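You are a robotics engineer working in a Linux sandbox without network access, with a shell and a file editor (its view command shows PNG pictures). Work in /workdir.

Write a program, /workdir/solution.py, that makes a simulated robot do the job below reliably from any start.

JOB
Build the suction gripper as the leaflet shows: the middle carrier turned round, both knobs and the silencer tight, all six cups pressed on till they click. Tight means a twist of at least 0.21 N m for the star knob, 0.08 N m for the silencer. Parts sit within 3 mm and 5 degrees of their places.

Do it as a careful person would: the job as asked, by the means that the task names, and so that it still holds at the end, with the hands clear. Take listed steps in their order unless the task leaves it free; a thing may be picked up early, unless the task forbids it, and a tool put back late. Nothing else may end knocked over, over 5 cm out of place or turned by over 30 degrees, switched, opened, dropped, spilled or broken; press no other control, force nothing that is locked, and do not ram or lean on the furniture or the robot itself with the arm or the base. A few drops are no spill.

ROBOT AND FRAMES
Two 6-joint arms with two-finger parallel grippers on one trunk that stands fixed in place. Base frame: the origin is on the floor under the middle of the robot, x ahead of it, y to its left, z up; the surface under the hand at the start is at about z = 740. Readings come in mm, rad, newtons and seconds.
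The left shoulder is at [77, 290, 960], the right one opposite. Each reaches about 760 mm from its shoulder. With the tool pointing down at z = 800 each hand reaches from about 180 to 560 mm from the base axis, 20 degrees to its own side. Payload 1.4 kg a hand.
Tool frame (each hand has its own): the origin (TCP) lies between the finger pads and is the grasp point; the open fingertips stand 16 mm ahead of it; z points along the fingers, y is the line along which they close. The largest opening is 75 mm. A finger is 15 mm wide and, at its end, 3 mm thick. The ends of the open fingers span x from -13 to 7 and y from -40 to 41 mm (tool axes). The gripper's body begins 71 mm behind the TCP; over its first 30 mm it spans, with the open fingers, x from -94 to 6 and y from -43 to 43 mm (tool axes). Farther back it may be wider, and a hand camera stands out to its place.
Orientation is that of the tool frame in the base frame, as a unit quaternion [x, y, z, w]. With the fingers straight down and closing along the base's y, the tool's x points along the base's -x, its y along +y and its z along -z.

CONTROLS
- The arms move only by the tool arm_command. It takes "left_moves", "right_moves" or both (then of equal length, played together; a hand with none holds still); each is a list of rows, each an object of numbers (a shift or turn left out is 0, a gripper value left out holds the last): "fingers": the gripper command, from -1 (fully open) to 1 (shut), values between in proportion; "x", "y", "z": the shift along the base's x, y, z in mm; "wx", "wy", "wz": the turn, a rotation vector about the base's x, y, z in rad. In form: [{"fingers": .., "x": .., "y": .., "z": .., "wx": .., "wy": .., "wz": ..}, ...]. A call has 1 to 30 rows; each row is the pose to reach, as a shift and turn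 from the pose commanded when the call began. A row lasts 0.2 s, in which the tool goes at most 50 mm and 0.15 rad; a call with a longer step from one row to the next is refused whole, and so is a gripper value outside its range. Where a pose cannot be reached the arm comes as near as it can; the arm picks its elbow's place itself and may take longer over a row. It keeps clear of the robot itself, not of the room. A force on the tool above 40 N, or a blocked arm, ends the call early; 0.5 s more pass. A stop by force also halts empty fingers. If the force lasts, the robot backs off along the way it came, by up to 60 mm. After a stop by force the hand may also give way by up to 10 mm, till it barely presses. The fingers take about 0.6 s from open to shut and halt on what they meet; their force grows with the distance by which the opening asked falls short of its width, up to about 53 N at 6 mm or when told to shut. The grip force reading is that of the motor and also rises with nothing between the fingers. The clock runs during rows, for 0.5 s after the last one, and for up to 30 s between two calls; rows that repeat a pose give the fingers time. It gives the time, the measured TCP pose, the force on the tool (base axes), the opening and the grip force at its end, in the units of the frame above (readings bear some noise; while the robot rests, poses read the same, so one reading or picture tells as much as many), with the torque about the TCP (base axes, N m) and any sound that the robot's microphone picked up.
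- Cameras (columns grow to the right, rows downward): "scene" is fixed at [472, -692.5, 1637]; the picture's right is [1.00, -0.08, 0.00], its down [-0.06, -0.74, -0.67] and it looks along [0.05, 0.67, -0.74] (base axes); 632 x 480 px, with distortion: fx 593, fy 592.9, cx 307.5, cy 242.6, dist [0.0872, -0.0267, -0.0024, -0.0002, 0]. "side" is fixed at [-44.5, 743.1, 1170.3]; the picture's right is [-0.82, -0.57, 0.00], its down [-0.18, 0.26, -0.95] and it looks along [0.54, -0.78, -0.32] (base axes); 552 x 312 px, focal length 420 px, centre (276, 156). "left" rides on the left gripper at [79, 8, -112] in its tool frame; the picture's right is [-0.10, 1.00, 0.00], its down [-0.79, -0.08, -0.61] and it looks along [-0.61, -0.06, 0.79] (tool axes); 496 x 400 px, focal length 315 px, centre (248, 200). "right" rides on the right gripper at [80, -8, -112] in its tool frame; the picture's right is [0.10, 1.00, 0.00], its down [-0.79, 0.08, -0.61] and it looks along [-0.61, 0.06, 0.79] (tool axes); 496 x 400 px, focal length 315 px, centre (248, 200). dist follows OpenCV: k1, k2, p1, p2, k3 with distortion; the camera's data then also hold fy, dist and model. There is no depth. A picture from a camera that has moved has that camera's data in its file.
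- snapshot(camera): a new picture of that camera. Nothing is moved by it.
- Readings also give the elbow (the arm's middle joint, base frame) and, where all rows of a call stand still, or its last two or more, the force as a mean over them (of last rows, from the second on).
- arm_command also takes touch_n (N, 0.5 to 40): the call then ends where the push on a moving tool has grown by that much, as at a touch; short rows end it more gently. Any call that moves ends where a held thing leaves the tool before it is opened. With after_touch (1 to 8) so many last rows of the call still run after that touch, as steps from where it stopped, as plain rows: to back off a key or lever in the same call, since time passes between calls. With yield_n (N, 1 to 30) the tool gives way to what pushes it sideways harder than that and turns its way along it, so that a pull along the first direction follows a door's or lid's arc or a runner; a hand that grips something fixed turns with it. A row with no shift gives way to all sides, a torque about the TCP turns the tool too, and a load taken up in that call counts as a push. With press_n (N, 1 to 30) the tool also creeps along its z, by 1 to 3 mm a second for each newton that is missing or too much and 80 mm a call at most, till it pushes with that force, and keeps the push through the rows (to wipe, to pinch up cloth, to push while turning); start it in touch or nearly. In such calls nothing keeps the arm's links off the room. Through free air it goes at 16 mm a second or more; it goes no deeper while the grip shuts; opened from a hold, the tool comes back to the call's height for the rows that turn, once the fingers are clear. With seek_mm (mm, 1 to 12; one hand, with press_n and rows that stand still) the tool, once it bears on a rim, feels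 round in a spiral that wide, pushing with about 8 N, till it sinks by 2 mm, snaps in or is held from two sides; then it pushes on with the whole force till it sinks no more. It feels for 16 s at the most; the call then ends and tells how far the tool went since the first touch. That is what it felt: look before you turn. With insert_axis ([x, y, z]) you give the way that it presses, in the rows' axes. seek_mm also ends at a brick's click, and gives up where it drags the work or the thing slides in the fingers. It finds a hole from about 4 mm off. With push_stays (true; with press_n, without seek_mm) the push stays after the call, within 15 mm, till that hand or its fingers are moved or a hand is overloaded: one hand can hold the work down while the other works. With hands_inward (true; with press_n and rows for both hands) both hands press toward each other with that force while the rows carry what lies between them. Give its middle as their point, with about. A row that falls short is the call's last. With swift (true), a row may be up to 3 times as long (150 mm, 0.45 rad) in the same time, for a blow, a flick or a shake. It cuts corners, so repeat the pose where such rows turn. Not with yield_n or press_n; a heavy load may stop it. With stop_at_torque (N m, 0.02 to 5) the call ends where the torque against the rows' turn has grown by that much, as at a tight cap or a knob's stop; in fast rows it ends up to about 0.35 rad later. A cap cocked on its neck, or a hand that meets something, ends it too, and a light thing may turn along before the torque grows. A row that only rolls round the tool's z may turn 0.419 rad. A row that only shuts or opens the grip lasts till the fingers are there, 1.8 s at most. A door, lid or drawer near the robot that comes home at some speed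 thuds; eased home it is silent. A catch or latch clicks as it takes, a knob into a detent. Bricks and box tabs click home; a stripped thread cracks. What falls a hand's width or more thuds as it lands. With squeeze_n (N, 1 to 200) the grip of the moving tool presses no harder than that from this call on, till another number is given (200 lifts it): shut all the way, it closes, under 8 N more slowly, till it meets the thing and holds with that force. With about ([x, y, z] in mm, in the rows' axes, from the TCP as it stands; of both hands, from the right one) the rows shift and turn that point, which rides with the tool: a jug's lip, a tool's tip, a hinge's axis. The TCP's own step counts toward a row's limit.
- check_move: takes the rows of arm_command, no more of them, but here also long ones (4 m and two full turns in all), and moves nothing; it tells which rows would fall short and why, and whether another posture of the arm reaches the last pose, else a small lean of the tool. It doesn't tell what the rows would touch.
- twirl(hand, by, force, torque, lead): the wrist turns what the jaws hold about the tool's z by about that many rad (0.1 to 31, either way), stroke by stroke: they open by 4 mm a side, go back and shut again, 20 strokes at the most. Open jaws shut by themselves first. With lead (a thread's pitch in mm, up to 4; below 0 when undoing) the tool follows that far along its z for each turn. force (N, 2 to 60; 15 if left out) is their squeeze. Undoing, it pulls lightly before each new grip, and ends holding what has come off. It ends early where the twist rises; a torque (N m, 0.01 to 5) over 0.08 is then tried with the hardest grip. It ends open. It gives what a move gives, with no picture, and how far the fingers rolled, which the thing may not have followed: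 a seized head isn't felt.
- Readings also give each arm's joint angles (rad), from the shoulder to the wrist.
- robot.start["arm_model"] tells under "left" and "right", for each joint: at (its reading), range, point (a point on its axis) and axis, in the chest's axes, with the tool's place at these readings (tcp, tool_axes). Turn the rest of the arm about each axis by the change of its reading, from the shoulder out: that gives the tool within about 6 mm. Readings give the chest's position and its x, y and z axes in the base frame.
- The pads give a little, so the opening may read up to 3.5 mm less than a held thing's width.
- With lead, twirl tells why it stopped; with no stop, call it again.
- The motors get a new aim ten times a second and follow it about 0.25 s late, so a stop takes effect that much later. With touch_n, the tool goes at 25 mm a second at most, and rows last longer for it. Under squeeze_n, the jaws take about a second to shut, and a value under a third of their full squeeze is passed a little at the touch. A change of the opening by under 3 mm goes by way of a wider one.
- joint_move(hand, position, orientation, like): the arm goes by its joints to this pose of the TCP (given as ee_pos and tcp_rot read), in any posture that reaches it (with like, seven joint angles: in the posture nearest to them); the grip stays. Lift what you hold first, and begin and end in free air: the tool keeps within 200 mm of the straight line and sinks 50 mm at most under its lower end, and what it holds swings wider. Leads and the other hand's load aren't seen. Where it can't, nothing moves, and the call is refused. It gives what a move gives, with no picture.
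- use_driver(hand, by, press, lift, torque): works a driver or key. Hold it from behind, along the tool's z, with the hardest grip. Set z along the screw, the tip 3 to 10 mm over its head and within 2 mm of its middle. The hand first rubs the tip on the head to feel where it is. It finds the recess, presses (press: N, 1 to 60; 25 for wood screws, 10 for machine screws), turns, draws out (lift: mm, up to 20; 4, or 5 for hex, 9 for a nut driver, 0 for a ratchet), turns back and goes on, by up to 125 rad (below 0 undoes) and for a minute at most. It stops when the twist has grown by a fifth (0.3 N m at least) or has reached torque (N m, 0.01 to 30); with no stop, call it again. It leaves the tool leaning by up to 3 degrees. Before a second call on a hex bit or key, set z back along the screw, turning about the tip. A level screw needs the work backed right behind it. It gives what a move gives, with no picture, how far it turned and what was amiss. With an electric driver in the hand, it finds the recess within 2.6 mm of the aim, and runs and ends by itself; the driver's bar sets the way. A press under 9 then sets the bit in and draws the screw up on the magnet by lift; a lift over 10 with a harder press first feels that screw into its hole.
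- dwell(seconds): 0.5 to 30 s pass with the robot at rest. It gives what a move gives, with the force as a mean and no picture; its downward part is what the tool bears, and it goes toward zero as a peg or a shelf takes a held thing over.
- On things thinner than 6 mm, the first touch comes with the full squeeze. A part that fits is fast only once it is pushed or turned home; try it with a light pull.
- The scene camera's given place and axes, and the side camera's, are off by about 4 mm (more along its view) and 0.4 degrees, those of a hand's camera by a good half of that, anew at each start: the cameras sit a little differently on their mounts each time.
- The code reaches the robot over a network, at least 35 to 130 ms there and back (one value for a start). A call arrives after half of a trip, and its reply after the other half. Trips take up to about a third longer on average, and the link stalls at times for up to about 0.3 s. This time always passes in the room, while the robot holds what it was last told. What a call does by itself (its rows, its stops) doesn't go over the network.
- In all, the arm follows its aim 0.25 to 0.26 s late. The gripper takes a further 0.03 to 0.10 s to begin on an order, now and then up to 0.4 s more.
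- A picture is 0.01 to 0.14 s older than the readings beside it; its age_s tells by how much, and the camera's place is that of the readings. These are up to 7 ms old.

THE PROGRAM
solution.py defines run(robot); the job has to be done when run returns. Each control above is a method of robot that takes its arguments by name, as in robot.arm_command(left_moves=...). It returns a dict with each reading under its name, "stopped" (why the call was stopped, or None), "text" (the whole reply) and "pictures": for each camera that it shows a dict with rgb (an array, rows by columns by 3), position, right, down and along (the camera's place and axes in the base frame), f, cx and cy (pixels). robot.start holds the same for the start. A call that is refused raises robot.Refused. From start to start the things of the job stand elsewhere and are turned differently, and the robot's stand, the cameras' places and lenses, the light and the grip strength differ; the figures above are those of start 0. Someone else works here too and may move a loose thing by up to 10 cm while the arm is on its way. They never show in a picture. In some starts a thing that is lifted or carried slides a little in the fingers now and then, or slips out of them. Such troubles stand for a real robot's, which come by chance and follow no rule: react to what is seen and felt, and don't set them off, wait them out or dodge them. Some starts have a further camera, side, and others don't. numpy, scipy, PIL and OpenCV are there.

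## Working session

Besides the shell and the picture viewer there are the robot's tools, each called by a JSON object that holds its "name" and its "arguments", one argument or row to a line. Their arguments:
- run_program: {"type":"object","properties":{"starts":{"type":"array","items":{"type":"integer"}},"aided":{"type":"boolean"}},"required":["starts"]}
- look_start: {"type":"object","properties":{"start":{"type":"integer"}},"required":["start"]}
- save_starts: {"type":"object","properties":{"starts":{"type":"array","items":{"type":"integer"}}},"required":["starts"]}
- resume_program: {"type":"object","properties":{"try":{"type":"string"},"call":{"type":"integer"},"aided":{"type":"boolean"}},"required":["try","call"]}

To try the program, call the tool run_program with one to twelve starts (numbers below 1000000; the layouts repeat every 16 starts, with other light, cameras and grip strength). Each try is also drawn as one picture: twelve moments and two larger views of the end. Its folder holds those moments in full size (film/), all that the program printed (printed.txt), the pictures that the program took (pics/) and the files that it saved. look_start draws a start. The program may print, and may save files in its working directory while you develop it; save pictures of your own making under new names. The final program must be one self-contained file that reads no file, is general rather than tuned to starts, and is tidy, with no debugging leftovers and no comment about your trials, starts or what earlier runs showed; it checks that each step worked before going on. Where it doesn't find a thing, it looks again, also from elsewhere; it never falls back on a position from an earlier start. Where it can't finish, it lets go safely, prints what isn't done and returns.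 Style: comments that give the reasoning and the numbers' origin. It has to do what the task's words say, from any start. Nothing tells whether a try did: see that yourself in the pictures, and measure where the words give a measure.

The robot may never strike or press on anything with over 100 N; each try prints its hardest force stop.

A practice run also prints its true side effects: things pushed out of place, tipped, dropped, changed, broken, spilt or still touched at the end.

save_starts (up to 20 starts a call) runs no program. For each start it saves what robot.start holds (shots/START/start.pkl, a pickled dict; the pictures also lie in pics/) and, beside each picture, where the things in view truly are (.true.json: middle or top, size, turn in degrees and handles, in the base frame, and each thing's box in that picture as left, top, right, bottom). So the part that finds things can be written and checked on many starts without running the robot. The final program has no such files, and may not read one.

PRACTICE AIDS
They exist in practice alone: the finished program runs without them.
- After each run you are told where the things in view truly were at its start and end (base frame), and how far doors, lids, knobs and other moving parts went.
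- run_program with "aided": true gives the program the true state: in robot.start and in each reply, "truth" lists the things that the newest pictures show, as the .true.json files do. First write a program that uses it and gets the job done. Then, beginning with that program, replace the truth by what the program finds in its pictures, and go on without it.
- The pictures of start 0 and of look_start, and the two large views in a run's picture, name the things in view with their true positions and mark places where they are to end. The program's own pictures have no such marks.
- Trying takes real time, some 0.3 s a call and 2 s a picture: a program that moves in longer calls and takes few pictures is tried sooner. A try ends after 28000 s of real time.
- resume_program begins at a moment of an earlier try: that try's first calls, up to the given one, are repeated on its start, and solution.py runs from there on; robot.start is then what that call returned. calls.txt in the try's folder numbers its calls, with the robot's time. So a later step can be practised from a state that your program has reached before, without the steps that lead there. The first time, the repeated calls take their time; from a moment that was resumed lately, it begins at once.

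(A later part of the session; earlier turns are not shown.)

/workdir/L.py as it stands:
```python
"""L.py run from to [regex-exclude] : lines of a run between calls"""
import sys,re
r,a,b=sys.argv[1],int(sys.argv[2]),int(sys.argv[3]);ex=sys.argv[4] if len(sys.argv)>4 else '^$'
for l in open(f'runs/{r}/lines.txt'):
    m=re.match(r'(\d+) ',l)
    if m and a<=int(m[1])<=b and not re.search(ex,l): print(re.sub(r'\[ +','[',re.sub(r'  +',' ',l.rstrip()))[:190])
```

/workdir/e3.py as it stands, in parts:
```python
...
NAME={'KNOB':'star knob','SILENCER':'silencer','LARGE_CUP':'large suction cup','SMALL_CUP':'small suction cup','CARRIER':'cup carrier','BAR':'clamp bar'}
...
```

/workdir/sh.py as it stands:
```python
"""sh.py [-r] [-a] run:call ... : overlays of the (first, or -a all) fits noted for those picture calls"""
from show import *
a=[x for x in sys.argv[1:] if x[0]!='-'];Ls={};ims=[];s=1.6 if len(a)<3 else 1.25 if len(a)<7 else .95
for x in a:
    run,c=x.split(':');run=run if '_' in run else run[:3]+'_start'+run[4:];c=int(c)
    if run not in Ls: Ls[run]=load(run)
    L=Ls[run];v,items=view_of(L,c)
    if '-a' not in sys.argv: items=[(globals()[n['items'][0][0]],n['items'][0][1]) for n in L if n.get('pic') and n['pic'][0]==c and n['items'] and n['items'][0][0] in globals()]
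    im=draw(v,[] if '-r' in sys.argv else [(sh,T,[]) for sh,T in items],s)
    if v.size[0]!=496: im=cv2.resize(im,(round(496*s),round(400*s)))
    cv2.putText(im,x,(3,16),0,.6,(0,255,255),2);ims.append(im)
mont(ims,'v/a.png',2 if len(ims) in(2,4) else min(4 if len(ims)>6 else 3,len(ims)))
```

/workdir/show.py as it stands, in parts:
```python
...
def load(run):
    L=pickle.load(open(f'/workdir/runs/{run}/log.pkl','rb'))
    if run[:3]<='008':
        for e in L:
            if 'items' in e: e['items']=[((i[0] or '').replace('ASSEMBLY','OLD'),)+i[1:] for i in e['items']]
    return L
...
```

{"name": "run_program", "arguments": {
  "starts": [6,7,8,9,10,11,12,13,14,15,17,21],
  "aided": true
}}

```text
start 6: the program ran to its end; ended at 1783 s after 952 calls; force stops 0; side effects: none; picture: runs/016_start6/film.png
truly, at the start (base frame, mm): cup carrier middle [429.0, 187.0, 766.0], turned 35.0 degrees; cup carrier middle [413.0, 264.0, 766.0], turned -6.0 degrees; cup carrier middle [514.0, 383.0, 766.0], turned 7.0 degrees; clamp bar middle [586.0, 222.0, 746.0], turned -88.0 degrees; large suction cup middle [454.0, -93.0, 762.0], turned -95.0 degrees; small suction cup middle [407.0, -89.0, 759.0], turned -95.0 degrees; large suction cup middle [450.0, -138.0, 762.0], turned -95.0 degrees; small suction cup middle [402.0, -134.0, 759.0], turned -95.0 degrees; large suction cup middle [446.0, -183.0, 762.0], turned -95.0 degrees; small suction cup middle [398.0, -179.0, 759.0], turned -95.0 degrees; star knob middle [612.0, -65.0, 751.0], turned -104.0 degrees; star knob middle [532.0, -179.0, 751.0], turned -56.0 degrees; silencer middle [553.0, -311.0, 762.0], turned -74.0 degrees; peg board middle [426.0, -136.0, 748.0], turned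 -95.0 degrees
truly, at the end (base frame, mm): cup carrier middle [500.0, -21.0, 826.0], turned 0.0 degrees; cup carrier middle [500.0, 30.0, 825.0], turned 180.0 degrees; cup carrier middle [500.0, 80.0, 825.0], turned 0.0 degrees; clamp bar middle [499.0, 30.0, 822.0], turned -90.0 degrees; large suction cup middle [461.0, -21.0, 838.0], turned -132.0 degrees; small suction cup middle [539.0, 80.0, 853.0], turned -27.0 degrees; large suction cup middle [461.0, 80.0, 838.0], turned -73.0 degrees; small suction cup middle [461.0, 30.0, 854.0], turned -132.0 degrees; large suction cup middle [539.0, 30.0, 838.0], turned -18.0 degrees; small suction cup middle [539.0, -21.0, 854.0], turned -48.0 degrees; star knob middle [500.0, 120.0, 839.0], turned -148.0 degrees; star knob middle [500.0, -60.0, 839.0], turned 23.0 degrees; silencer middle [597.0, 30.0, 823.0], turned -36.0 degrees; peg board middle [426.0, -136.0, 748.0], turned -94.0 degrees
The suction gripper is built.
calls 952 real 1836 s

start 7: the program ran to its end; ended at 1682 s after 851 calls; force stops 0; side effects: none; picture: runs/016_start7/film.png
truly, at the start (base frame, mm): cup carrier middle [432.0, 151.0, 766.0], turned -16.0 degrees; cup carrier middle [364.0, 233.0, 766.0], turned -16.0 degrees; cup carrier middle [521.0, 292.0, 766.0], turned 21.0 degrees; clamp bar middle [614.0, 232.0, 746.0], turned -87.0 degrees; large suction cup middle [388.0, -67.0, 762.0], turned -62.0 degrees; small suction cup middle [346.0, -89.0, 759.0], turned -62.0 degrees; large suction cup middle [409.0, -107.0, 762.0], turned -62.0 degrees; small suction cup middle [367.0, -129.0, 759.0], turned -62.0 degrees; large suction cup middle [430.0, -147.0, 762.0], turned -62.0 degrees; small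 suction cup middle [387.0, -169.0, 759.0], turned -62.0 degrees; star knob middle [689.0, -150.0, 751.0], turned -91.0 degrees; star knob middle [635.0, -153.0, 751.0], turned -104.0 degrees; silencer middle [615.0, -323.0, 762.0], turned -60.0 degrees; peg board middle [388.0, -118.0, 748.0], turned -62.0 degrees
truly, at the end (base frame, mm): cup carrier middle [500.0, 80.0, 825.0], turned 0.0 degrees; cup carrier middle [500.0, -21.0, 826.0], turned 0.0 degrees; cup carrier middle [500.0, 30.0, 825.0], turned -180.0 degrees; clamp bar middle [499.0, 29.0, 822.0], turned -90.0 degrees; large suction cup middle [461.0, 80.0, 838.0], turned -24.0 degrees; small suction cup middle [461.0, 30.0, 854.0], turned -99.0 degrees; large suction cup middle [539.0, 30.0, 838.0], turned -24.0 degrees; small suction cup middle [539.0, 80.0, 853.0], turned -79.0 degrees; large suction cup middle [461.0, -21.0, 838.0], turned -47.0 degrees; small suction cup middle [539.0, -21.0, 854.0], turned -24.0 degrees; star knob middle [500.0, 120.0, 839.0], turned -150.0 degrees; star knob middle [500.0, -60.0, 839.0], turned 73.0 degrees; silencer middle [597.0, 30.0, 823.0], turned -27.0 degrees; peg board middle [390.0, -117.0, 748.0], turned -64.0 degrees
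Setback: the star knob is not where it was.
The suction gripper is built.
calls 851 real 1698 s

start 8: the program ran to its end; ended at 1700 s after 944 calls; force stops 0; side effects: none; picture: runs/016_start8/film.png
truly, at the start (base frame, mm): cup carrier middle [499.0, 187.0, 766.0], turned 2.0 degrees; cup carrier middle [490.0, 248.0, 766.0], turned -9.0 degrees; cup carrier middle [384.0, 337.0, 766.0], turned 34.0 degrees; clamp bar middle [580.0, 228.0, 746.0], turned -88.0 degrees; large suction cup middle [432.0, -93.0, 762.0], turned -117.0 degrees; small suction cup middle [389.0, -71.0, 759.0], turned -117.0 degrees; large suction cup middle [411.0, -133.0, 762.0], turned -117.0 degrees; small suction cup middle [369.0, -111.0, 759.0], turned -117.0 degrees; large suction cup middle [391.0, -173.0, 762.0], turned -117.0 degrees; small suction cup middle [348.0, -151.0, 759.0], turned -117.0 degrees; star knob middle [658.0, -50.0, 751.0], turned -88.0 degrees; star knob middle [529.0, -176.0, 751.0], turned -42.0 degrees; silencer middle [628.0, -299.0, 762.0], turned -52.0 degrees; peg board middle [390.0, -122.0, 748.0], turned -117.0 degrees
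truly, at the end (base frame, mm): cup carrier middle [500.0, 80.0, 825.0], turned 0.0 degrees; cup carrier middle [500.0, 30.0, 825.0], turned -180.0 degrees; cup carrier middle [500.0, -21.0, 825.0], turned 0.0 degrees; clamp bar middle [499.0, 29.0, 822.0], turned -90.0 degrees; large suction cup middle [461.0, -21.0, 838.0], turned -129.0 degrees; small suction cup middle [461.0, 30.0, 854.0], turned -49.0 degrees; large suction cup middle [461.0, 80.0, 838.0], turned -124.0 degrees; small suction cup middle [539.0, -21.0, 854.0], turned -98.0 degrees; large suction cup middle [539.0, 30.0, 838.0], turned -107.0 degrees; small suction cup middle [539.0, 80.0, 853.0], turned -142.0 degrees; star knob middle [500.0, 120.0, 839.0], turned -156.0 degrees; star knob middle [500.0, -60.0, 839.0], turned -34.0 degrees; silencer middle [597.0, 30.0, 823.0], turned -9.0 degrees; peg board middle [391.0, -120.0, 748.0], turned -118.0 degrees
Setback: the star knob is not where it was.
The suction gripper is built.
calls 944 real 1761 s

start 9: the program ran to its end; ended at 1864 s after 982 calls; force stops 0; side effects: none; picture: runs/016_start9/film.png
truly, at the start (base frame, mm): cup carrier middle [359.0, 170.0, 766.0], turned -35.0 degrees; cup carrier middle [419.0, 284.0, 766.0], turned -1.0 degrees; cup carrier middle [521.0, 210.0, 766.0], turned 26.0 degrees; clamp bar middle [666.0, 213.0, 746.0], turned -78.0 degrees; large suction cup middle [498.0, -164.0, 762.0], turned -120.0 degrees; small suction cup middle [457.0, -140.0, 759.0], turned -120.0 degrees; large suction cup middle [475.0, -203.0, 762.0], turned -120.0 degrees; small suction cup middle [434.0, -179.0, 759.0], turned -120.0 degrees; large suction cup middle [453.0, -242.0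, 762.0], turned -120.0 degrees; small suction cup middle [411.0, -218.0, 759.0], turned -120.0 degrees; star knob middle [583.0, -87.0, 751.0], turned -75.0 degrees; star knob middle [586.0, -219.0, 751.0], turned -57.0 degrees; silencer middle [611.0, -164.0, 762.0], turned -125.0 degrees; peg board middle [455.0, -191.0, 748.0], turned -120.0 degrees
truly, at the end (base frame, mm): cup carrier middle [500.0, 80.0, 825.0], turned 0.0 degrees; cup carrier middle [500.0, -21.0, 825.0], turned 0.0 degrees; cup carrier middle [500.0, 30.0, 825.0], turned 180.0 degrees; clamp bar middle [500.0, 30.0, 822.0], turned -90.0 degrees; large suction cup middle [461.0, 80.0, 838.0], turned -28.0 degrees; small suction cup middle [539.0, 80.0, 854.0], turned -102.0 degrees; large suction cup middle [539.0, 30.0, 838.0], turned -78.0 degrees; small suction cup middle [539.0, -21.0, 854.0], turned -83.0 degrees; large suction cup middle [461.0, -21.0, 838.0], turned -61.0 degrees; small suction cup middle [461.0, 30.0, 854.0], turned -145.0 degrees; star knob middle [500.0, 120.0, 839.0], turned -153.0 degrees; star knob middle [500.0, -60.0, 839.0], turned -22.0 degrees; silencer middle [597.0, 30.0, 823.0], turned -37.0 degrees; peg board middle [455.0, -191.0, 748.0], turned -120.0 degrees
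Setback: the clamp bar is not where it was.
The suction gripper is built.
calls 982 real 1901 s

start 10: the program ran to its end; ended at 611 s after 227 calls; force stops 0; side effects: none; picture: runs/016_start10/film.png
truly, at the start (base frame, mm): cup carrier middle [377.0, 110.0, 766.0], turned -3.0 degrees; cup carrier middle [377.0, 242.0, 766.0], turned 35.0 degrees; cup carrier middle [490.0, 335.0, 766.0], turned 6.0 degrees; clamp bar middle [643.0, 167.0, 746.0], turned -76.0 degrees; large suction cup middle [420.0, -159.0, 762.0], turned -80.0 degrees; small suction cup middle [372.0, -168.0, 759.0], turned -80.0 degrees; large suction cup middle [428.0, -204.0, 762.0], turned -80.0 degrees; small suction cup middle [380.0, -212.0, 759.0], turned -80.0 degrees; large suction cup middle [435.0, -248.0, 762.0], turned -80.0 degrees; small suction cup middle [388.0, -256.0, 759.0], turned -80.0 degrees; star knob middle [581.0, -74.0, 751.0], turned -62.0 degrees; star knob middle [526.0, -132.0, 751.0], turned -86.0 degrees; silencer middle [641.0, -270.0, 762.0], turned -99.0 degrees; peg board middle [404.0, -208.0, 748.0], turned -80.0 degrees
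truly, at the end (base frame, mm): cup carrier middle [500.0, 30.0, 826.0], turned -180.0 degrees; cup carrier middle [397.0, 217.0, 751.0], turned 49.0 degrees; cup carrier middle [500.0, -20.0, 826.0], turned 0.0 degrees; clamp bar middle [643.0, 167.0, 746.0], turned -76.0 degrees; large suction cup middle [420.0, -159.0, 762.0], turned -80.0 degrees; small suction cup middle [372.0, -168.0, 759.0], turned -80.0 degrees; large suction cup middle [428.0, -204.0, 762.0], turned -80.0 degrees; small suction cup middle [380.0, -212.0, 759.0], turned -80.0 degrees; large suction cup middle [435.0, -248.0, 762.0], turned -80.0 degrees; small suction cup middle [388.0, -256.0, 759.0], turned -80.0 degrees; star knob middle [581.0, -74.0, 751.0], turned -62.0 degrees; star knob middle [526.0, -132.0, 751.0], turned -86.0 degrees; silencer middle [641.0, -270.0, 762.0], turned -99.0 degrees; peg board middle [404.0, -208.0, 748.0], turned -80.0 degrees
Setback: the left arm was stopped: stopped in row 8 (left hand): the held thing left the tool; the commanded pose is now the measured one.
Setback: no cup carrier is seen within reach.
Setback: no cup carrier is seen within reach.
Setback: no cup carrier is seen within reach.
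Setback: no cup carrier is seen within reach.
Setback: no cup carrier is seen within reach.
Not done: fit the left carrier, fit the clamp bar, fit the right knob, run the right knob down, fit the left knob, tighten the left knob, tighten the right knob, tighten the left knob, fit the silencer, tighten the silencer, fit the left large cup, fit the middle large cup, fit the right large cup, fit the left small cup, fit the middle small cup, fit the right small cup.
calls 227 real 725 s

start 11: the program ran to its end; ended at 8 s after 8 calls; force stops 0; side effects: none; picture: runs/016_start11/film.png
truly, at the start (base frame, mm): cup carrier middle [441.0, 198.0, 766.0], turned -21.0 degrees; cup carrier middle [484.0, 263.0, 766.0], turned 2.0 degrees; cup carrier middle [394.0, 352.0, 766.0], turned 35.0 degrees; clamp bar middle [595.0, 237.0, 746.0], turned -108.0 degrees; large suction cup middle [408.0, -90.0, 762.0], turned -97.0 degrees; small suction cup middle [361.0, -83.0, 759.0], turned -97.0 degrees; large suction cup middle [403.0, -134.0, 762.0], turned -97.0 degrees; small suction cup middle [355.0, -128.0, 759.0], turned -97.0 degrees; large suction cup middle [397.0, -179.0, 762.0], turned -97.0 degrees; small suction cup middle [349.0, -173.0, 759.0], turned -97.0 degrees; star knob middle [561.0, -131.0, 751.0], turned -65.0 degrees; star knob middle [590.0, -207.0, 751.0], turned -62.0 degrees; silencer middle [541.0, -343.0, 762.0], turned -108.0 degrees; peg board middle [379.0, -131.0, 748.0], turned -97.0 degrees
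truly, at the end (base frame, mm): cup carrier middle [441.0, 198.0, 766.0], turned -21.0 degrees; cup carrier middle [484.0, 263.0, 766.0], turned 2.0 degrees; cup carrier middle [394.0, 352.0, 766.0], turned 35.0 degrees; clamp bar middle [595.0, 237.0, 746.0], turned -108.0 degrees; large suction cup middle [408.0, -90.0, 762.0], turned -97.0 degrees; small suction cup middle [361.0, -83.0, 759.0], turned -97.0 degrees; large suction cup middle [403.0, -134.0, 762.0], turned -97.0 degrees; small suction cup middle [355.0, -128.0, 759.0], turned -97.0 degrees; large suction cup middle [397.0, -179.0, 762.0], turned -97.0 degrees; small suction cup middle [349.0, -173.0, 759.0], turned -97.0 degrees; star knob middle [561.0, -131.0, 751.0], turned -65.0 degrees; star knob middle [590.0, -207.0, 751.0], turned -62.0 degrees; silencer middle [541.0, -343.0, 762.0], turned -108.0 degrees; peg board middle [379.0, -131.0, 748.0], turned -97.0 degrees
Setback: the base was not found.
Setback: the base was not found.
Setback: the base was not found.
Setback: the base was not found.
Setback: the base was not found.
Setback: the base was not found.
Not done: find the base, calibrate the right arm, calibrate the left arm, look for each clamp bar, look for each cup carrier, look for each large suction cup, look for each small suction cup, look for each star knob, look for each silencer, fit the right carrier, fit the middle carrier, fit the left carrier, fit the clamp bar, fit the right knob, run the right knob down, fit the left knob, tighten the left knob, tighten the right knob, tighten the left knob, fit the silencer, tighten the silencer, fit the left large cup, fit the middle large cup, fit the right large cup, fit the left small cup, fit the middle small cup, fit the right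 small cup.
calls 8 real 19 s

start 12: the program ran to its end; ended at 1782 s after 978 calls; force stops 0; side effects: none; picture: runs/016_start12/film.png
truly, at the start (base frame, mm): cup carrier middle [372.0, 85.0, 766.0], turned 15.0 degrees; cup carrier middle [515.0, 249.0, 766.0], turned -31.0 degrees; cup carrier middle [409.0, 351.0, 766.0], turned 21.0 degrees; clamp bar middle [619.0, 300.0, 746.0], turned -90.0 degrees; large suction cup middle [473.0, -133.0, 762.0], turned -82.0 degrees; small suction cup middle [426.0, -140.0, 759.0], turned -82.0 degrees; large suction cup middle [480.0, -178.0, 762.0], turned -82.0 degrees; small suction cup middle [433.0, -185.0, 759.0], turned -82.0 degrees; large suction cup middle [487.0, -222.0, 762.0], turned -82.0 degrees; small suction cup middle [439.0, -229.0, 759.0], turned -82.0 degrees; star knob middle [548.0, -168.0, 751.0], turned -80.0 degrees; star knob middle [632.0, -82.0, 751.0], turned -104.0 degrees; silencer middle [640.0, -255.0, 762.0], turned -75.0 degrees; peg board middle [456.0, -181.0, 748.0], turned -82.0 degrees
truly, at the end (base frame, mm): cup carrier middle [500.0, 30.0, 825.0], turned 180.0 degrees; cup carrier middle [500.0, -21.0, 825.0], turned 0.0 degrees; cup carrier middle [500.0, 80.0, 825.0], turned 0.0 degrees; clamp bar middle [499.0, 30.0, 822.0], turned -90.0 degrees; large suction cup middle [461.0, -21.0, 838.0], turned -49.0 degrees; small suction cup middle [539.0, 80.0, 853.0], turned -45.0 degrees; large suction cup middle [461.0, 80.0, 838.0], turned 10.0 degrees; small suction cup middle [461.0, 30.0, 854.0], turned -40.0 degrees; large suction cup middle [539.0, 30.0, 838.0], turned -83.0 degrees; small suction cup middle [539.0, -21.0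, 854.0], turned -58.0 degrees; star knob middle [500.0, -60.0, 839.0], turned -43.0 degrees; star knob middle [500.0, 120.0, 839.0], turned 107.0 degrees; silencer middle [597.0, 30.0, 823.0], turned -44.0 degrees; peg board middle [458.0, -180.0, 748.0], turned -82.0 degrees
Setback: the left arm was stopped: stopped in row 7 (left hand): the held thing left the tool; the commanded pose is now the measured one.
The suction gripper is built.
calls 978 real 1802 s

start 13: the program ran to its end; ended at 1936 s after 1076 calls; force stops 0; side effects: none; picture: runs/016_start13/film.png
truly, at the start (base frame, mm): cup carrier middle [468.0, 225.0, 766.0], turned -10.0 degrees; cup carrier middle [440.0, 285.0, 766.0], turned -13.0 degrees; cup carrier middle [424.0, 369.0, 766.0], turned 11.0 degrees; clamp bar middle [606.0, 174.0, 746.0], turned -57.0 degrees; large suction cup middle [441.0, -114.0, 762.0], turned -53.0 degrees; small suction cup middle [402.0, -142.0, 759.0], turned -53.0 degrees; large suction cup middle [468.0, -150.0, 762.0], turned -53.0 degrees; small suction cup middle [429.0, -179.0, 759.0], turned -53.0 degrees; large suction cup middle [495.0, -186.0, 762.0], turned -53.0 degrees; small suction cup middle [456.0, -215.0, 759.0], turned -53.0 degrees; star knob middle [610.0, -39.0, 751.0], turned -121.0 degrees; star knob middle [630.0, -183.0, 751.0], turned -58.0 degrees; silencer middle [603.0, -276.0, 762.0], turned -90.0 degrees; peg board middle [448.0, -164.0, 748.0], turned -53.0 degrees
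truly, at the end (base frame, mm): cup carrier middle [500.0, 80.0, 825.0], turned 0.0 degrees; cup carrier middle [500.0, -21.0, 826.0], turned 0.0 degrees; cup carrier middle [500.0, 30.0, 825.0], turned -180.0 degrees; clamp bar middle [500.0, 30.0, 822.0], turned -90.0 degrees; large suction cup middle [461.0, 80.0, 838.0], turned -45.0 degrees; small suction cup middle [539.0, 80.0, 854.0], turned -18.0 degrees; large suction cup middle [539.0, 30.0, 838.0], turned 25.0 degrees; small suction cup middle [461.0, 30.0, 854.0], turned -16.0 degrees; large suction cup middle [461.0, -21.0, 838.0], turned -52.0 degrees; small suction cup middle [539.0, -21.0, 854.0], turned -24.0 degrees; star knob middle [500.0, 120.0, 839.0], turned 87.0 degrees; star knob middle [500.0, -60.0, 839.0], turned -28.0 degrees; silencer middle [597.0, 30.0, 823.0], turned -72.0 degrees; peg board middle [449.0, -164.0, 748.0], turned -53.0 degrees
The suction gripper is built.
calls 1076 real 1958 s

start 14: the program ran to its end; ended at 1677 s after 922 calls; force stops 0; side effects: none; picture: runs/016_start14/film.png
truly, at the start (base frame, mm): cup carrier middle [447.0, 166.0, 766.0], turned 38.0 degrees; cup carrier middle [510.0, 275.0, 766.0], turned 28.0 degrees; cup carrier middle [442.0, 375.0, 766.0], turned 24.0 degrees; clamp bar middle [603.0, 265.0, 746.0], turned -90.0 degrees; large suction cup middle [421.0, -133.0, 762.0], turned -113.0 degrees; small suction cup middle [377.0, -115.0, 759.0], turned -113.0 degrees; large suction cup middle [404.0, -175.0, 762.0], turned -113.0 degrees; small suction cup middle [360.0, -156.0, 759.0], turned -113.0 degrees; large suction cup middle [387.0, -216.0, 762.0], turned -113.0 degrees; small suction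 cup middle [343.0, -198.0, 759.0], turned -113.0 degrees; star knob middle [568.0, -137.0, 751.0], turned -86.0 degrees; star knob middle [639.0, -184.0, 751.0], turned -75.0 degrees; silencer middle [646.0, -285.0, 762.0], turned -72.0 degrees; peg board middle [382.0, -165.0, 748.0], turned -113.0 degrees
truly, at the end (base frame, mm): cup carrier middle [500.0, 80.0, 825.0], turned 0.0 degrees; cup carrier middle [500.0, -21.0, 826.0], turned 0.0 degrees; cup carrier middle [500.0, 30.0, 825.0], turned 180.0 degrees; clamp bar middle [500.0, 30.0, 822.0], turned -90.0 degrees; large suction cup middle [461.0, 80.0, 838.0], turned -100.0 degrees; small suction cup middle [539.0, 80.0, 853.0], turned -137.0 degrees; large suction cup middle [539.0, 30.0, 838.0], turned -74.0 degrees; small suction cup middle [461.0, 30.0, 854.0], turned -77.0 degrees; large suction cup middle [461.0, -21.0, 838.0], turned -50.0 degrees; small suction cup middle [539.0, -21.0, 854.0], turned -73.0 degrees; star knob middle [500.0, -60.0, 839.0], turned -92.0 degrees; star knob middle [500.0, 120.0, 839.0], turned 158.0 degrees; silencer middle [597.0, 30.0, 823.0], turned -58.0 degrees; peg board middle [382.0, -164.0, 748.0], turned -112.0 degrees
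The suction gripper is built.
calls 922 real 1730 s

start 15: the program ran to its end; ended at 1855 s after 938 calls; force stops 0; side effects: none; picture: runs/016_start15/film.png
truly, at the start (base frame, mm): cup carrier middle [508.0, 160.0, 766.0], turned -2.0 degrees; cup carrier middle [415.0, 237.0, 766.0], turned -41.0 degrees; cup carrier middle [414.0, 331.0, 766.0], turned -14.0 degrees; clamp bar middle [533.0, 305.0, 746.0], turned -108.0 degrees; large suction cup middle [442.0, -131.0, 762.0], turned -121.0 degrees; small suction cup middle [401.0, -106.0, 759.0], turned -121.0 degrees; large suction cup middle [418.0, -170.0, 762.0], turned -121.0 degrees; small suction cup middle [377.0, -144.0, 759.0], turned -121.0 degrees; large suction cup middle [395.0, -208.0, 762.0], turned -121.0 degrees; small suction cup middle [354.0, -183.0, 759.0], turned -121.0 degrees; star knob middle [544.0, -101.0, 751.0], turned -70.0 degrees; star knob middle [581.0, -236.0, 751.0], turned -99.0 degrees; silencer middle [482.0, -320.0, 762.0], turned -88.0 degrees; peg board middle [398.0, -157.0, 748.0], turned -121.0 degrees
truly, at the end (base frame, mm): cup carrier middle [500.0, 80.0, 825.0], turned 0.0 degrees; cup carrier middle [500.0, 30.0, 825.0], turned -180.0 degrees; cup carrier middle [500.0, -21.0, 825.0], turned 0.0 degrees; clamp bar middle [499.0, 30.0, 822.0], turned 90.0 degrees; large suction cup middle [539.0, 30.0, 838.0], turned -92.0 degrees; small suction cup middle [461.0, 30.0, 854.0], turned -84.0 degrees; large suction cup middle [461.0, 80.0, 838.0], turned -86.0 degrees; small suction cup middle [539.0, -20.0, 854.0], turned -93.0 degrees; large suction cup middle [461.0, -21.0, 838.0], turned -48.0 degrees; small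 suction cup middle [539.0, 80.0, 853.0], turned -145.0 degrees; star knob middle [500.0, 120.0, 839.0], turned 38.0 degrees; star knob middle [500.0, -60.0, 839.0], turned -105.0 degrees; silencer middle [597.0, 30.0, 823.0], turned 55.0 degrees; peg board middle [398.0, -156.0, 748.0], turned -122.0 degrees
Setback: the left arm was stopped: stopped in row 7 (left hand): the held thing left the tool; the commanded pose is now the measured one.
Setback: the small suction cup is not where it was.
Setback: the small suction cup is not where it was.
Setback: the small suction cup is not where it was.
Setback: the small suction cup is not where it was.
The suction gripper is built.
calls 938 real 1981 s

start 17: the program ran to its end; ended at 1752 s after 940 calls; force stops 0; side effects: none; picture: runs/016_start17/film.png
truly, at the start (base frame, mm): cup carrier middle [465.0, 194.0, 766.0], turned -30.0 degrees; cup carrier middle [487.0, 280.0, 766.0], turned -8.0 degrees; cup carrier middle [416.0, 335.0, 766.0], turned -9.0 degrees; clamp bar middle [609.0, 301.0, 746.0], turned -76.0 degrees; large suction cup middle [497.0, -130.0, 762.0], turned -120.0 degrees; small suction cup middle [455.0, -106.0, 759.0], turned -120.0 degrees; large suction cup middle [475.0, -169.0, 762.0], turned -120.0 degrees; small suction cup middle [433.0, -145.0, 759.0], turned -120.0 degrees; large suction cup middle [452.0, -208.0, 762.0], turned -120.0 degrees; small suction cup middle [411.0, -184.0, 759.0], turned -120.0 degrees; star knob middle [581.0, -54.0, 751.0], turned -127.0 degrees; star knob middle [654.0, -146.0, 751.0], turned -41.0 degrees; silencer middle [613.0, -218.0, 762.0], turned -93.0 degrees; peg board middle [454.0, -157.0, 748.0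], turned -120.0 degrees
truly, at the end (base frame, mm): cup carrier middle [500.0, -21.0, 825.0], turned 0.0 degrees; cup carrier middle [500.0, 30.0, 825.0], turned -180.0 degrees; cup carrier middle [500.0, 80.0, 825.0], turned 0.0 degrees; clamp bar middle [499.0, 29.0, 822.0], turned -90.0 degrees; large suction cup middle [461.0, -21.0, 838.0], turned -90.0 degrees; small suction cup middle [539.0, -20.0, 854.0], turned -158.0 degrees; large suction cup middle [539.0, 30.0, 838.0], turned -47.0 degrees; small suction cup middle [539.0, 81.0, 853.0], turned -96.0 degrees; large suction cup middle [461.0, 80.0, 838.0], turned -50.0 degrees; small suction cup middle [461.0, 30.0, 854.0], turned -67.0 degrees; star knob middle [500.0, 120.0, 839.0], turned -29.0 degrees; star knob middle [500.0, -60.0, 839.0], turned 71.0 degrees; silencer middle [597.0, 30.0, 823.0], turned -88.0 degrees; peg board middle [455.0, -157.0, 748.0], turned -120.0 degrees
Setback: the clamp bar is not where it was.
Setback: the star knob is not where it was.
The suction gripper is built.
calls 940 real 1782 s

start 21: the program ran to its end; ended at 234 s after 89 calls; force stops 0; side effects: none; picture: runs/016_start21/film.png
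truly, at the start (base frame, mm): cup carrier middle [508.0, 205.0, 766.0], turned 7.0 degrees; cup carrier middle [482.0, 289.0, 766.0], turned 2.0 degrees; cup carrier middle [462.0, 362.0, 766.0], turned -24.0 degrees; clamp bar middle [633.0, 197.0, 746.0], turned -91.0 degrees; large suction cup middle [518.0, -112.0, 762.0], turned -112.0 degrees; small suction cup middle [474.0, -94.0, 759.0], turned -112.0 degrees; large suction cup middle [501.0, -154.0, 762.0], turned -112.0 degrees; small suction cup middle [457.0, -136.0, 759.0], turned -112.0 degrees; large suction cup middle [484.0, -196.0, 762.0], turned -112.0 degrees; small suction cup middle [440.0, -177.0, 759.0], turned -112.0 degrees; star knob middle [606.0, -86.0, 751.0], turned -92.0 degrees; star knob middle [610.0, -155.0, 751.0], turned -77.0 degrees; silencer middle [471.0, -297.0, 762.0], turned -81.0 degrees; peg board middle [479.0, -145.0, 748.0], turned -112.0 degrees
truly, at the end (base frame, mm): cup carrier middle [508.0, 205.0, 766.0], turned 7.0 degrees; cup carrier middle [500.0, -21.0, 826.0], turned 0.0 degrees; cup carrier middle [462.0, 362.0, 766.0], turned -24.0 degrees; clamp bar middle [633.0, 197.0, 746.0], turned -91.0 degrees; large suction cup middle [518.0, -112.0, 762.0], turned -112.0 degrees; small suction cup middle [474.0, -94.0, 759.0], turned -112.0 degrees; large suction cup middle [501.0, -154.0, 762.0], turned -112.0 degrees; small suction cup middle [457.0, -136.0, 759.0], turned -112.0 degrees; large suction cup middle [484.0, -196.0, 762.0], turned -112.0 degrees; small suction cup middle [440.0, -177.0, 759.0], turned -112.0 degrees; star knob middle [606.0, -86.0, 751.0], turned -92.0 degrees; star knob middle [610.0, -155.0, 751.0], turned -77.0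 degrees; silencer middle [471.0, -297.0, 762.0], turned -81.0 degrees
Setback: the right carrier is not seen in its place.
Setback: the right carrier is not seen in its place.
Setback: the right carrier is not seen in its place.
Setback: the right carrier is not seen in its place.
Setback: the right carrier is not seen in its place.
Setback: the right carrier is not seen in its place.
Not done: fit the right carrier, fit the middle carrier, fit the left carrier, fit the clamp bar, fit the right knob, run the right knob down, fit the left knob, tighten the left knob, tighten the right knob, tighten the left knob, fit the silencer, tighten the silencer, fit the left large cup, fit the middle large cup, fit the right large cup, fit the left small cup, fit the middle small cup, fit the right small cup.
calls 89 real 333 s
```

```bash
cd /workdir; export OMP_NUM_THREADS=1; cat > sl.py <<'E'
"""sl.py runs : what happened around each 'left the tool' stop"""
from e3 import *
for run in sys.argv[1:]:
    L=load(run);calls=[e for e in L if e['tag']=='call']
    for i,e in enumerate(calls):
        if 'left the tool' in str(e['reply'].get('stopped')):
            s='left' if 'left_moves' in e['kw'] else 'right';print(run,e['call'],[x['name'] for x in L if x['tag']=='checkpoint' and x['call']<=e['call']][-1])
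            for x in calls[i-4:i+3]:
                r=x['reply'];k=x['kw'].get(s+'_moves',[]);extra=[l for l in r.get('text','').split('\n') if l and not l.startswith(('left_','right_','chest','clock')) and 'allow a turn' not in l]
                print('   ',x['call'],x['name'],len(k),r.get('clock'),r.get(s+'_ee_pos'),r.get(s+'_gripper_width'),r.get(s+'_finger_force'),extra if x['name']!='snapshot' else '')
            nm=[NAME[x['items'][0][0]] for x in L if x['tag']=='in hand' and x['call']<e['call']][-1]
            for x in (([y for y in calls[:i] if y['name']=='snapshot'][-1]),[y for y in calls[i:] if y['name']=='snapshot'][0]):
                print('   ',x['call'],[(t['centre'],t['yaw'],t['tilt']) for t in x['reply']['truth'] if t['name']==nm])
E
python3 sl.py 016_start10 016_start12 016_start15
```

```text
016_start10 113 fit the left carrier
    109 arm_command 2 246.0 [372.8, 239.3, 760.0] 35.9 0.0 []
    110 arm_command 1 247.2 [372.1, 239.9, 759.4] 21.9 56.2 []
    111 arm_command 7 249.3 [372.4, 240.1, 785.5] 21.9 55.9 []
    112 snapshot 0 None None None None 
    113 arm_command 21 252.3 [387.0, 231.2, 896.6] 0.0 43.1 ['stopped in row 8 (left hand): the held thing left the tool; the commanded pose is now the measured one']
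    114 arm_command 2 253.4 [386.9, 231.2, 896.5] 0.0 43.3 []
    115 arm_command 1 254.4 [386.9, 231.4, 896.5] 13.9 0.0 []
    112 [([500.0, 30.0, 826.0], -180.0, 0), ([376.0, 243.0, 791.0], 35.0, 0), ([500.0, -20.0, 826.0], 0.0, 0)]
    118 [([500.0, 30.0, 826.0], -180.0, 0), ([397.0, 217.0, 751.0], 49.0, 90), ([500.0, -20.0, 826.0], 0.0, 0)]
016_start12 83 fit the middle carrier
    79 arm_command 4 182.3 [364.7, 70.4, 759.5] 36.4 0.0 []
    80 arm_command 1 183.4 [364.8, 70.2, 759.6] 21.5 56.0 []
    81 arm_command 7 185.4 [365.5, 69.5, 783.7] 21.5 55.4 []
    82 snapshot 0 None None None None 
    83 arm_command 18 188.3 [381.5, 58.5, 860.9] 0.0 42.7 ['stopped in row 7 (left hand): the held thing left the tool; the commanded pose is now the measured one']
    84 arm_command 2 189.3 [381.4, 58.5, 860.9] 0.0 42.8 []
    85 arm_command 1 190.3 [381.4, 58.5, 860.9] 14.2 0.1 []
    82 [([364.0, 72.0, 789.0], -127.0, 0), ([500.0, -21.0, 826.0], 0.0, 0), ([409.0, 351.0, 766.0], 21.0, 0)]
    88 [([345.0, 89.0, 766.0], -97.0, 0), ([500.0, -21.0, 826.0], 0.0, 0), ([409.0, 351.0, 766.0], 21.0, 0)]
016_start15 37 fit the right carrier
    33 arm_command 5 86.0 [411.5, 237.6, 759.8] 35.9 0.1 []
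    34 arm_command 1 87.0 [412.0, 237.2, 760.0] 21.8 57.4 []
    35 arm_command 7 88.9 [409.6, 237.5, 783.0] 21.8 56.8 []
    36 snapshot 0 None None None None 
    37 arm_command 25 91.7 [415.9, 235.4, 896.5] 0.0 43.8 ['stopped in row 7 (left hand): the held thing left the tool; the commanded pose is now the measured one']
    38 arm_command 2 92.7 [415.5, 236.4, 895.8] 0.0 43.8 []
    39 arm_command 1 93.6 [415.3, 235.9, 895.7] 14.1 0.0 []
    36 [([508.0, 160.0, 766.0], -2.0, 0), ([412.0, 237.0, 787.0], -41.0, 1), ([414.0, 331.0, 766.0], -14.0, 0)]
    42 [([508.0, 160.0, 766.0], -2.0, 0), ([418.0, 242.0, 766.0], -50.0, 0), ([414.0, 331.0, 766.0], -14.0, 0)]
```

```bash
cd /workdir; export OMP_NUM_THREADS=1; python3 L.py 016_start11 0 4; python3 L.py 016_start21 38 62 'survey|calib|learn'; grep -n -B3 'SETBACK' runs/016_start15/lines.txt | grep -E 'sight|plan' | cut -c1-150;  python3 sh.py 016.11:3 016.21:$(grep -m1 ' gauge ' runs/016_start21/lines.txt | cut -d' ' -f1) 016.10:118 016.15:$(grep -m1 'SETBACK.*small' runs/016_start15/lines.txt | cut -d' ' -f1)
```

```text
0 == find the base (3 s, clock 0)
3 base (0.40 178 0.00)
3 SETBACK why=the base was not found
4 base (0.40 176 0.00)
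4 SETBACK why=the base was not found
38 in hand (0.75 341 0.71) (0.75 339 0.71) slid=False gap=[-0.7 -0. -0.1 0. 0.2 -0. ]
39 == above right carrier (167 s, clock 106)
40 in hand (0.75 340 0.67) (0.75 338 0.66) slid=False gap=[0.1 0. -0.2 0.1 0.1 0. ]
40 base (0.68 479 0.00) gap=[-0.1 -1.7 3.9 -0.3 0.1 0. ]
40 off off=[-1.2 2.9 22.4 1.2 0.6 -0.2] height=22.43
42 in hand (0.75 339 0.66) (0.76 345 0.68) slid=False gap=[-0. 0. -0. 0. 0. 0.]
42 base (0.65 469 0.00) gap=[0. -1.4 4.4 -0.5 -0.1 -0.1]
42 off off=[1.2 -0.5 15. 0.1 -0.3 -0.1] height=14.98
43 dipped miss=[0.1 0.5 -7.6 0.7 0.3 -0.1]
44 lowered miss=[1.8 1.1 -1. 0.4 -0.1 0.3]
46 in hand (0.74 335 0.67) (0.74 336 0.68) slid=False gap=[-0.1 -0. 0.1 -0. -0. -0. ]
46 base (0.70 624 0.00) gap=[1.3 -0. 4.3 -0.4 -0.2 0.2]
46 off off=[0.1 0. 1.4 0.2 -0. -0.2] height=1.38
50 base (0.58 379 0.00) gap=[1.3 -1. 3.8 0.3 0.6 0.9]
50 gauge (0.82 349 0.79) gap=[-3.1 0.5 1.1 -0.3 -0.6 -1. ] height=1.13
50 SETBACK why=the right carrier is not seen in its place
57 base (0.56 453 0.00) gap=[-0.9 2.5 -1.6 -0.3 0. 0.7]
57 gauge (0.85 365 0.83) gap=[-3.8 -2.8 2.4 -0.2 -0.4 -0.6] height=2.43
57 SETBACK why=the right carrier is not seen in its place
635-827 plan  direct=6.05 take=[5.9 4.6] final=0.06
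636-827 plan  side=left at=[400.  -96.3] lean=30.00 tilt=0.00 along=0 spot=False
637-830 sight (0.10 6 0.02) gap=[10.2 -3.5  3.1  0.   0.  25.8]
640-835 plan  direct=6.43 take=[5.8 4.6] final=0.06
641-835 plan  side=left at=[ 351.4 -172. ] lean=25.00 tilt=0.00 along=0 spot=False
642-838 sight (0.22 12 0.09) gap=[  8.3 -12.4   2.4   0.    0.   21. ]
645-843 plan  direct=6.50 take=[6.3 4.6] final=0.06
646-843 plan  side=left at=[399.3 -96.2] lean=20.00 tilt=0.00 along=0 spot=False
647-845 sight (0.22 13 0.09) gap=[ -2.6 -10.4   2.5   0.   -0.  -33.1]
673-880 plan  direct=5.77 take=[5.8 4.6] final=0.00
674-880 plan  side=left at=[399.3 -96.3] lean=15.00 tilt=0.00 along=0 spot=False
675-883 sight (0.05 3 0.01) gap=[  3.7  -9.    1.5   0.   -0.  -31.4]
```

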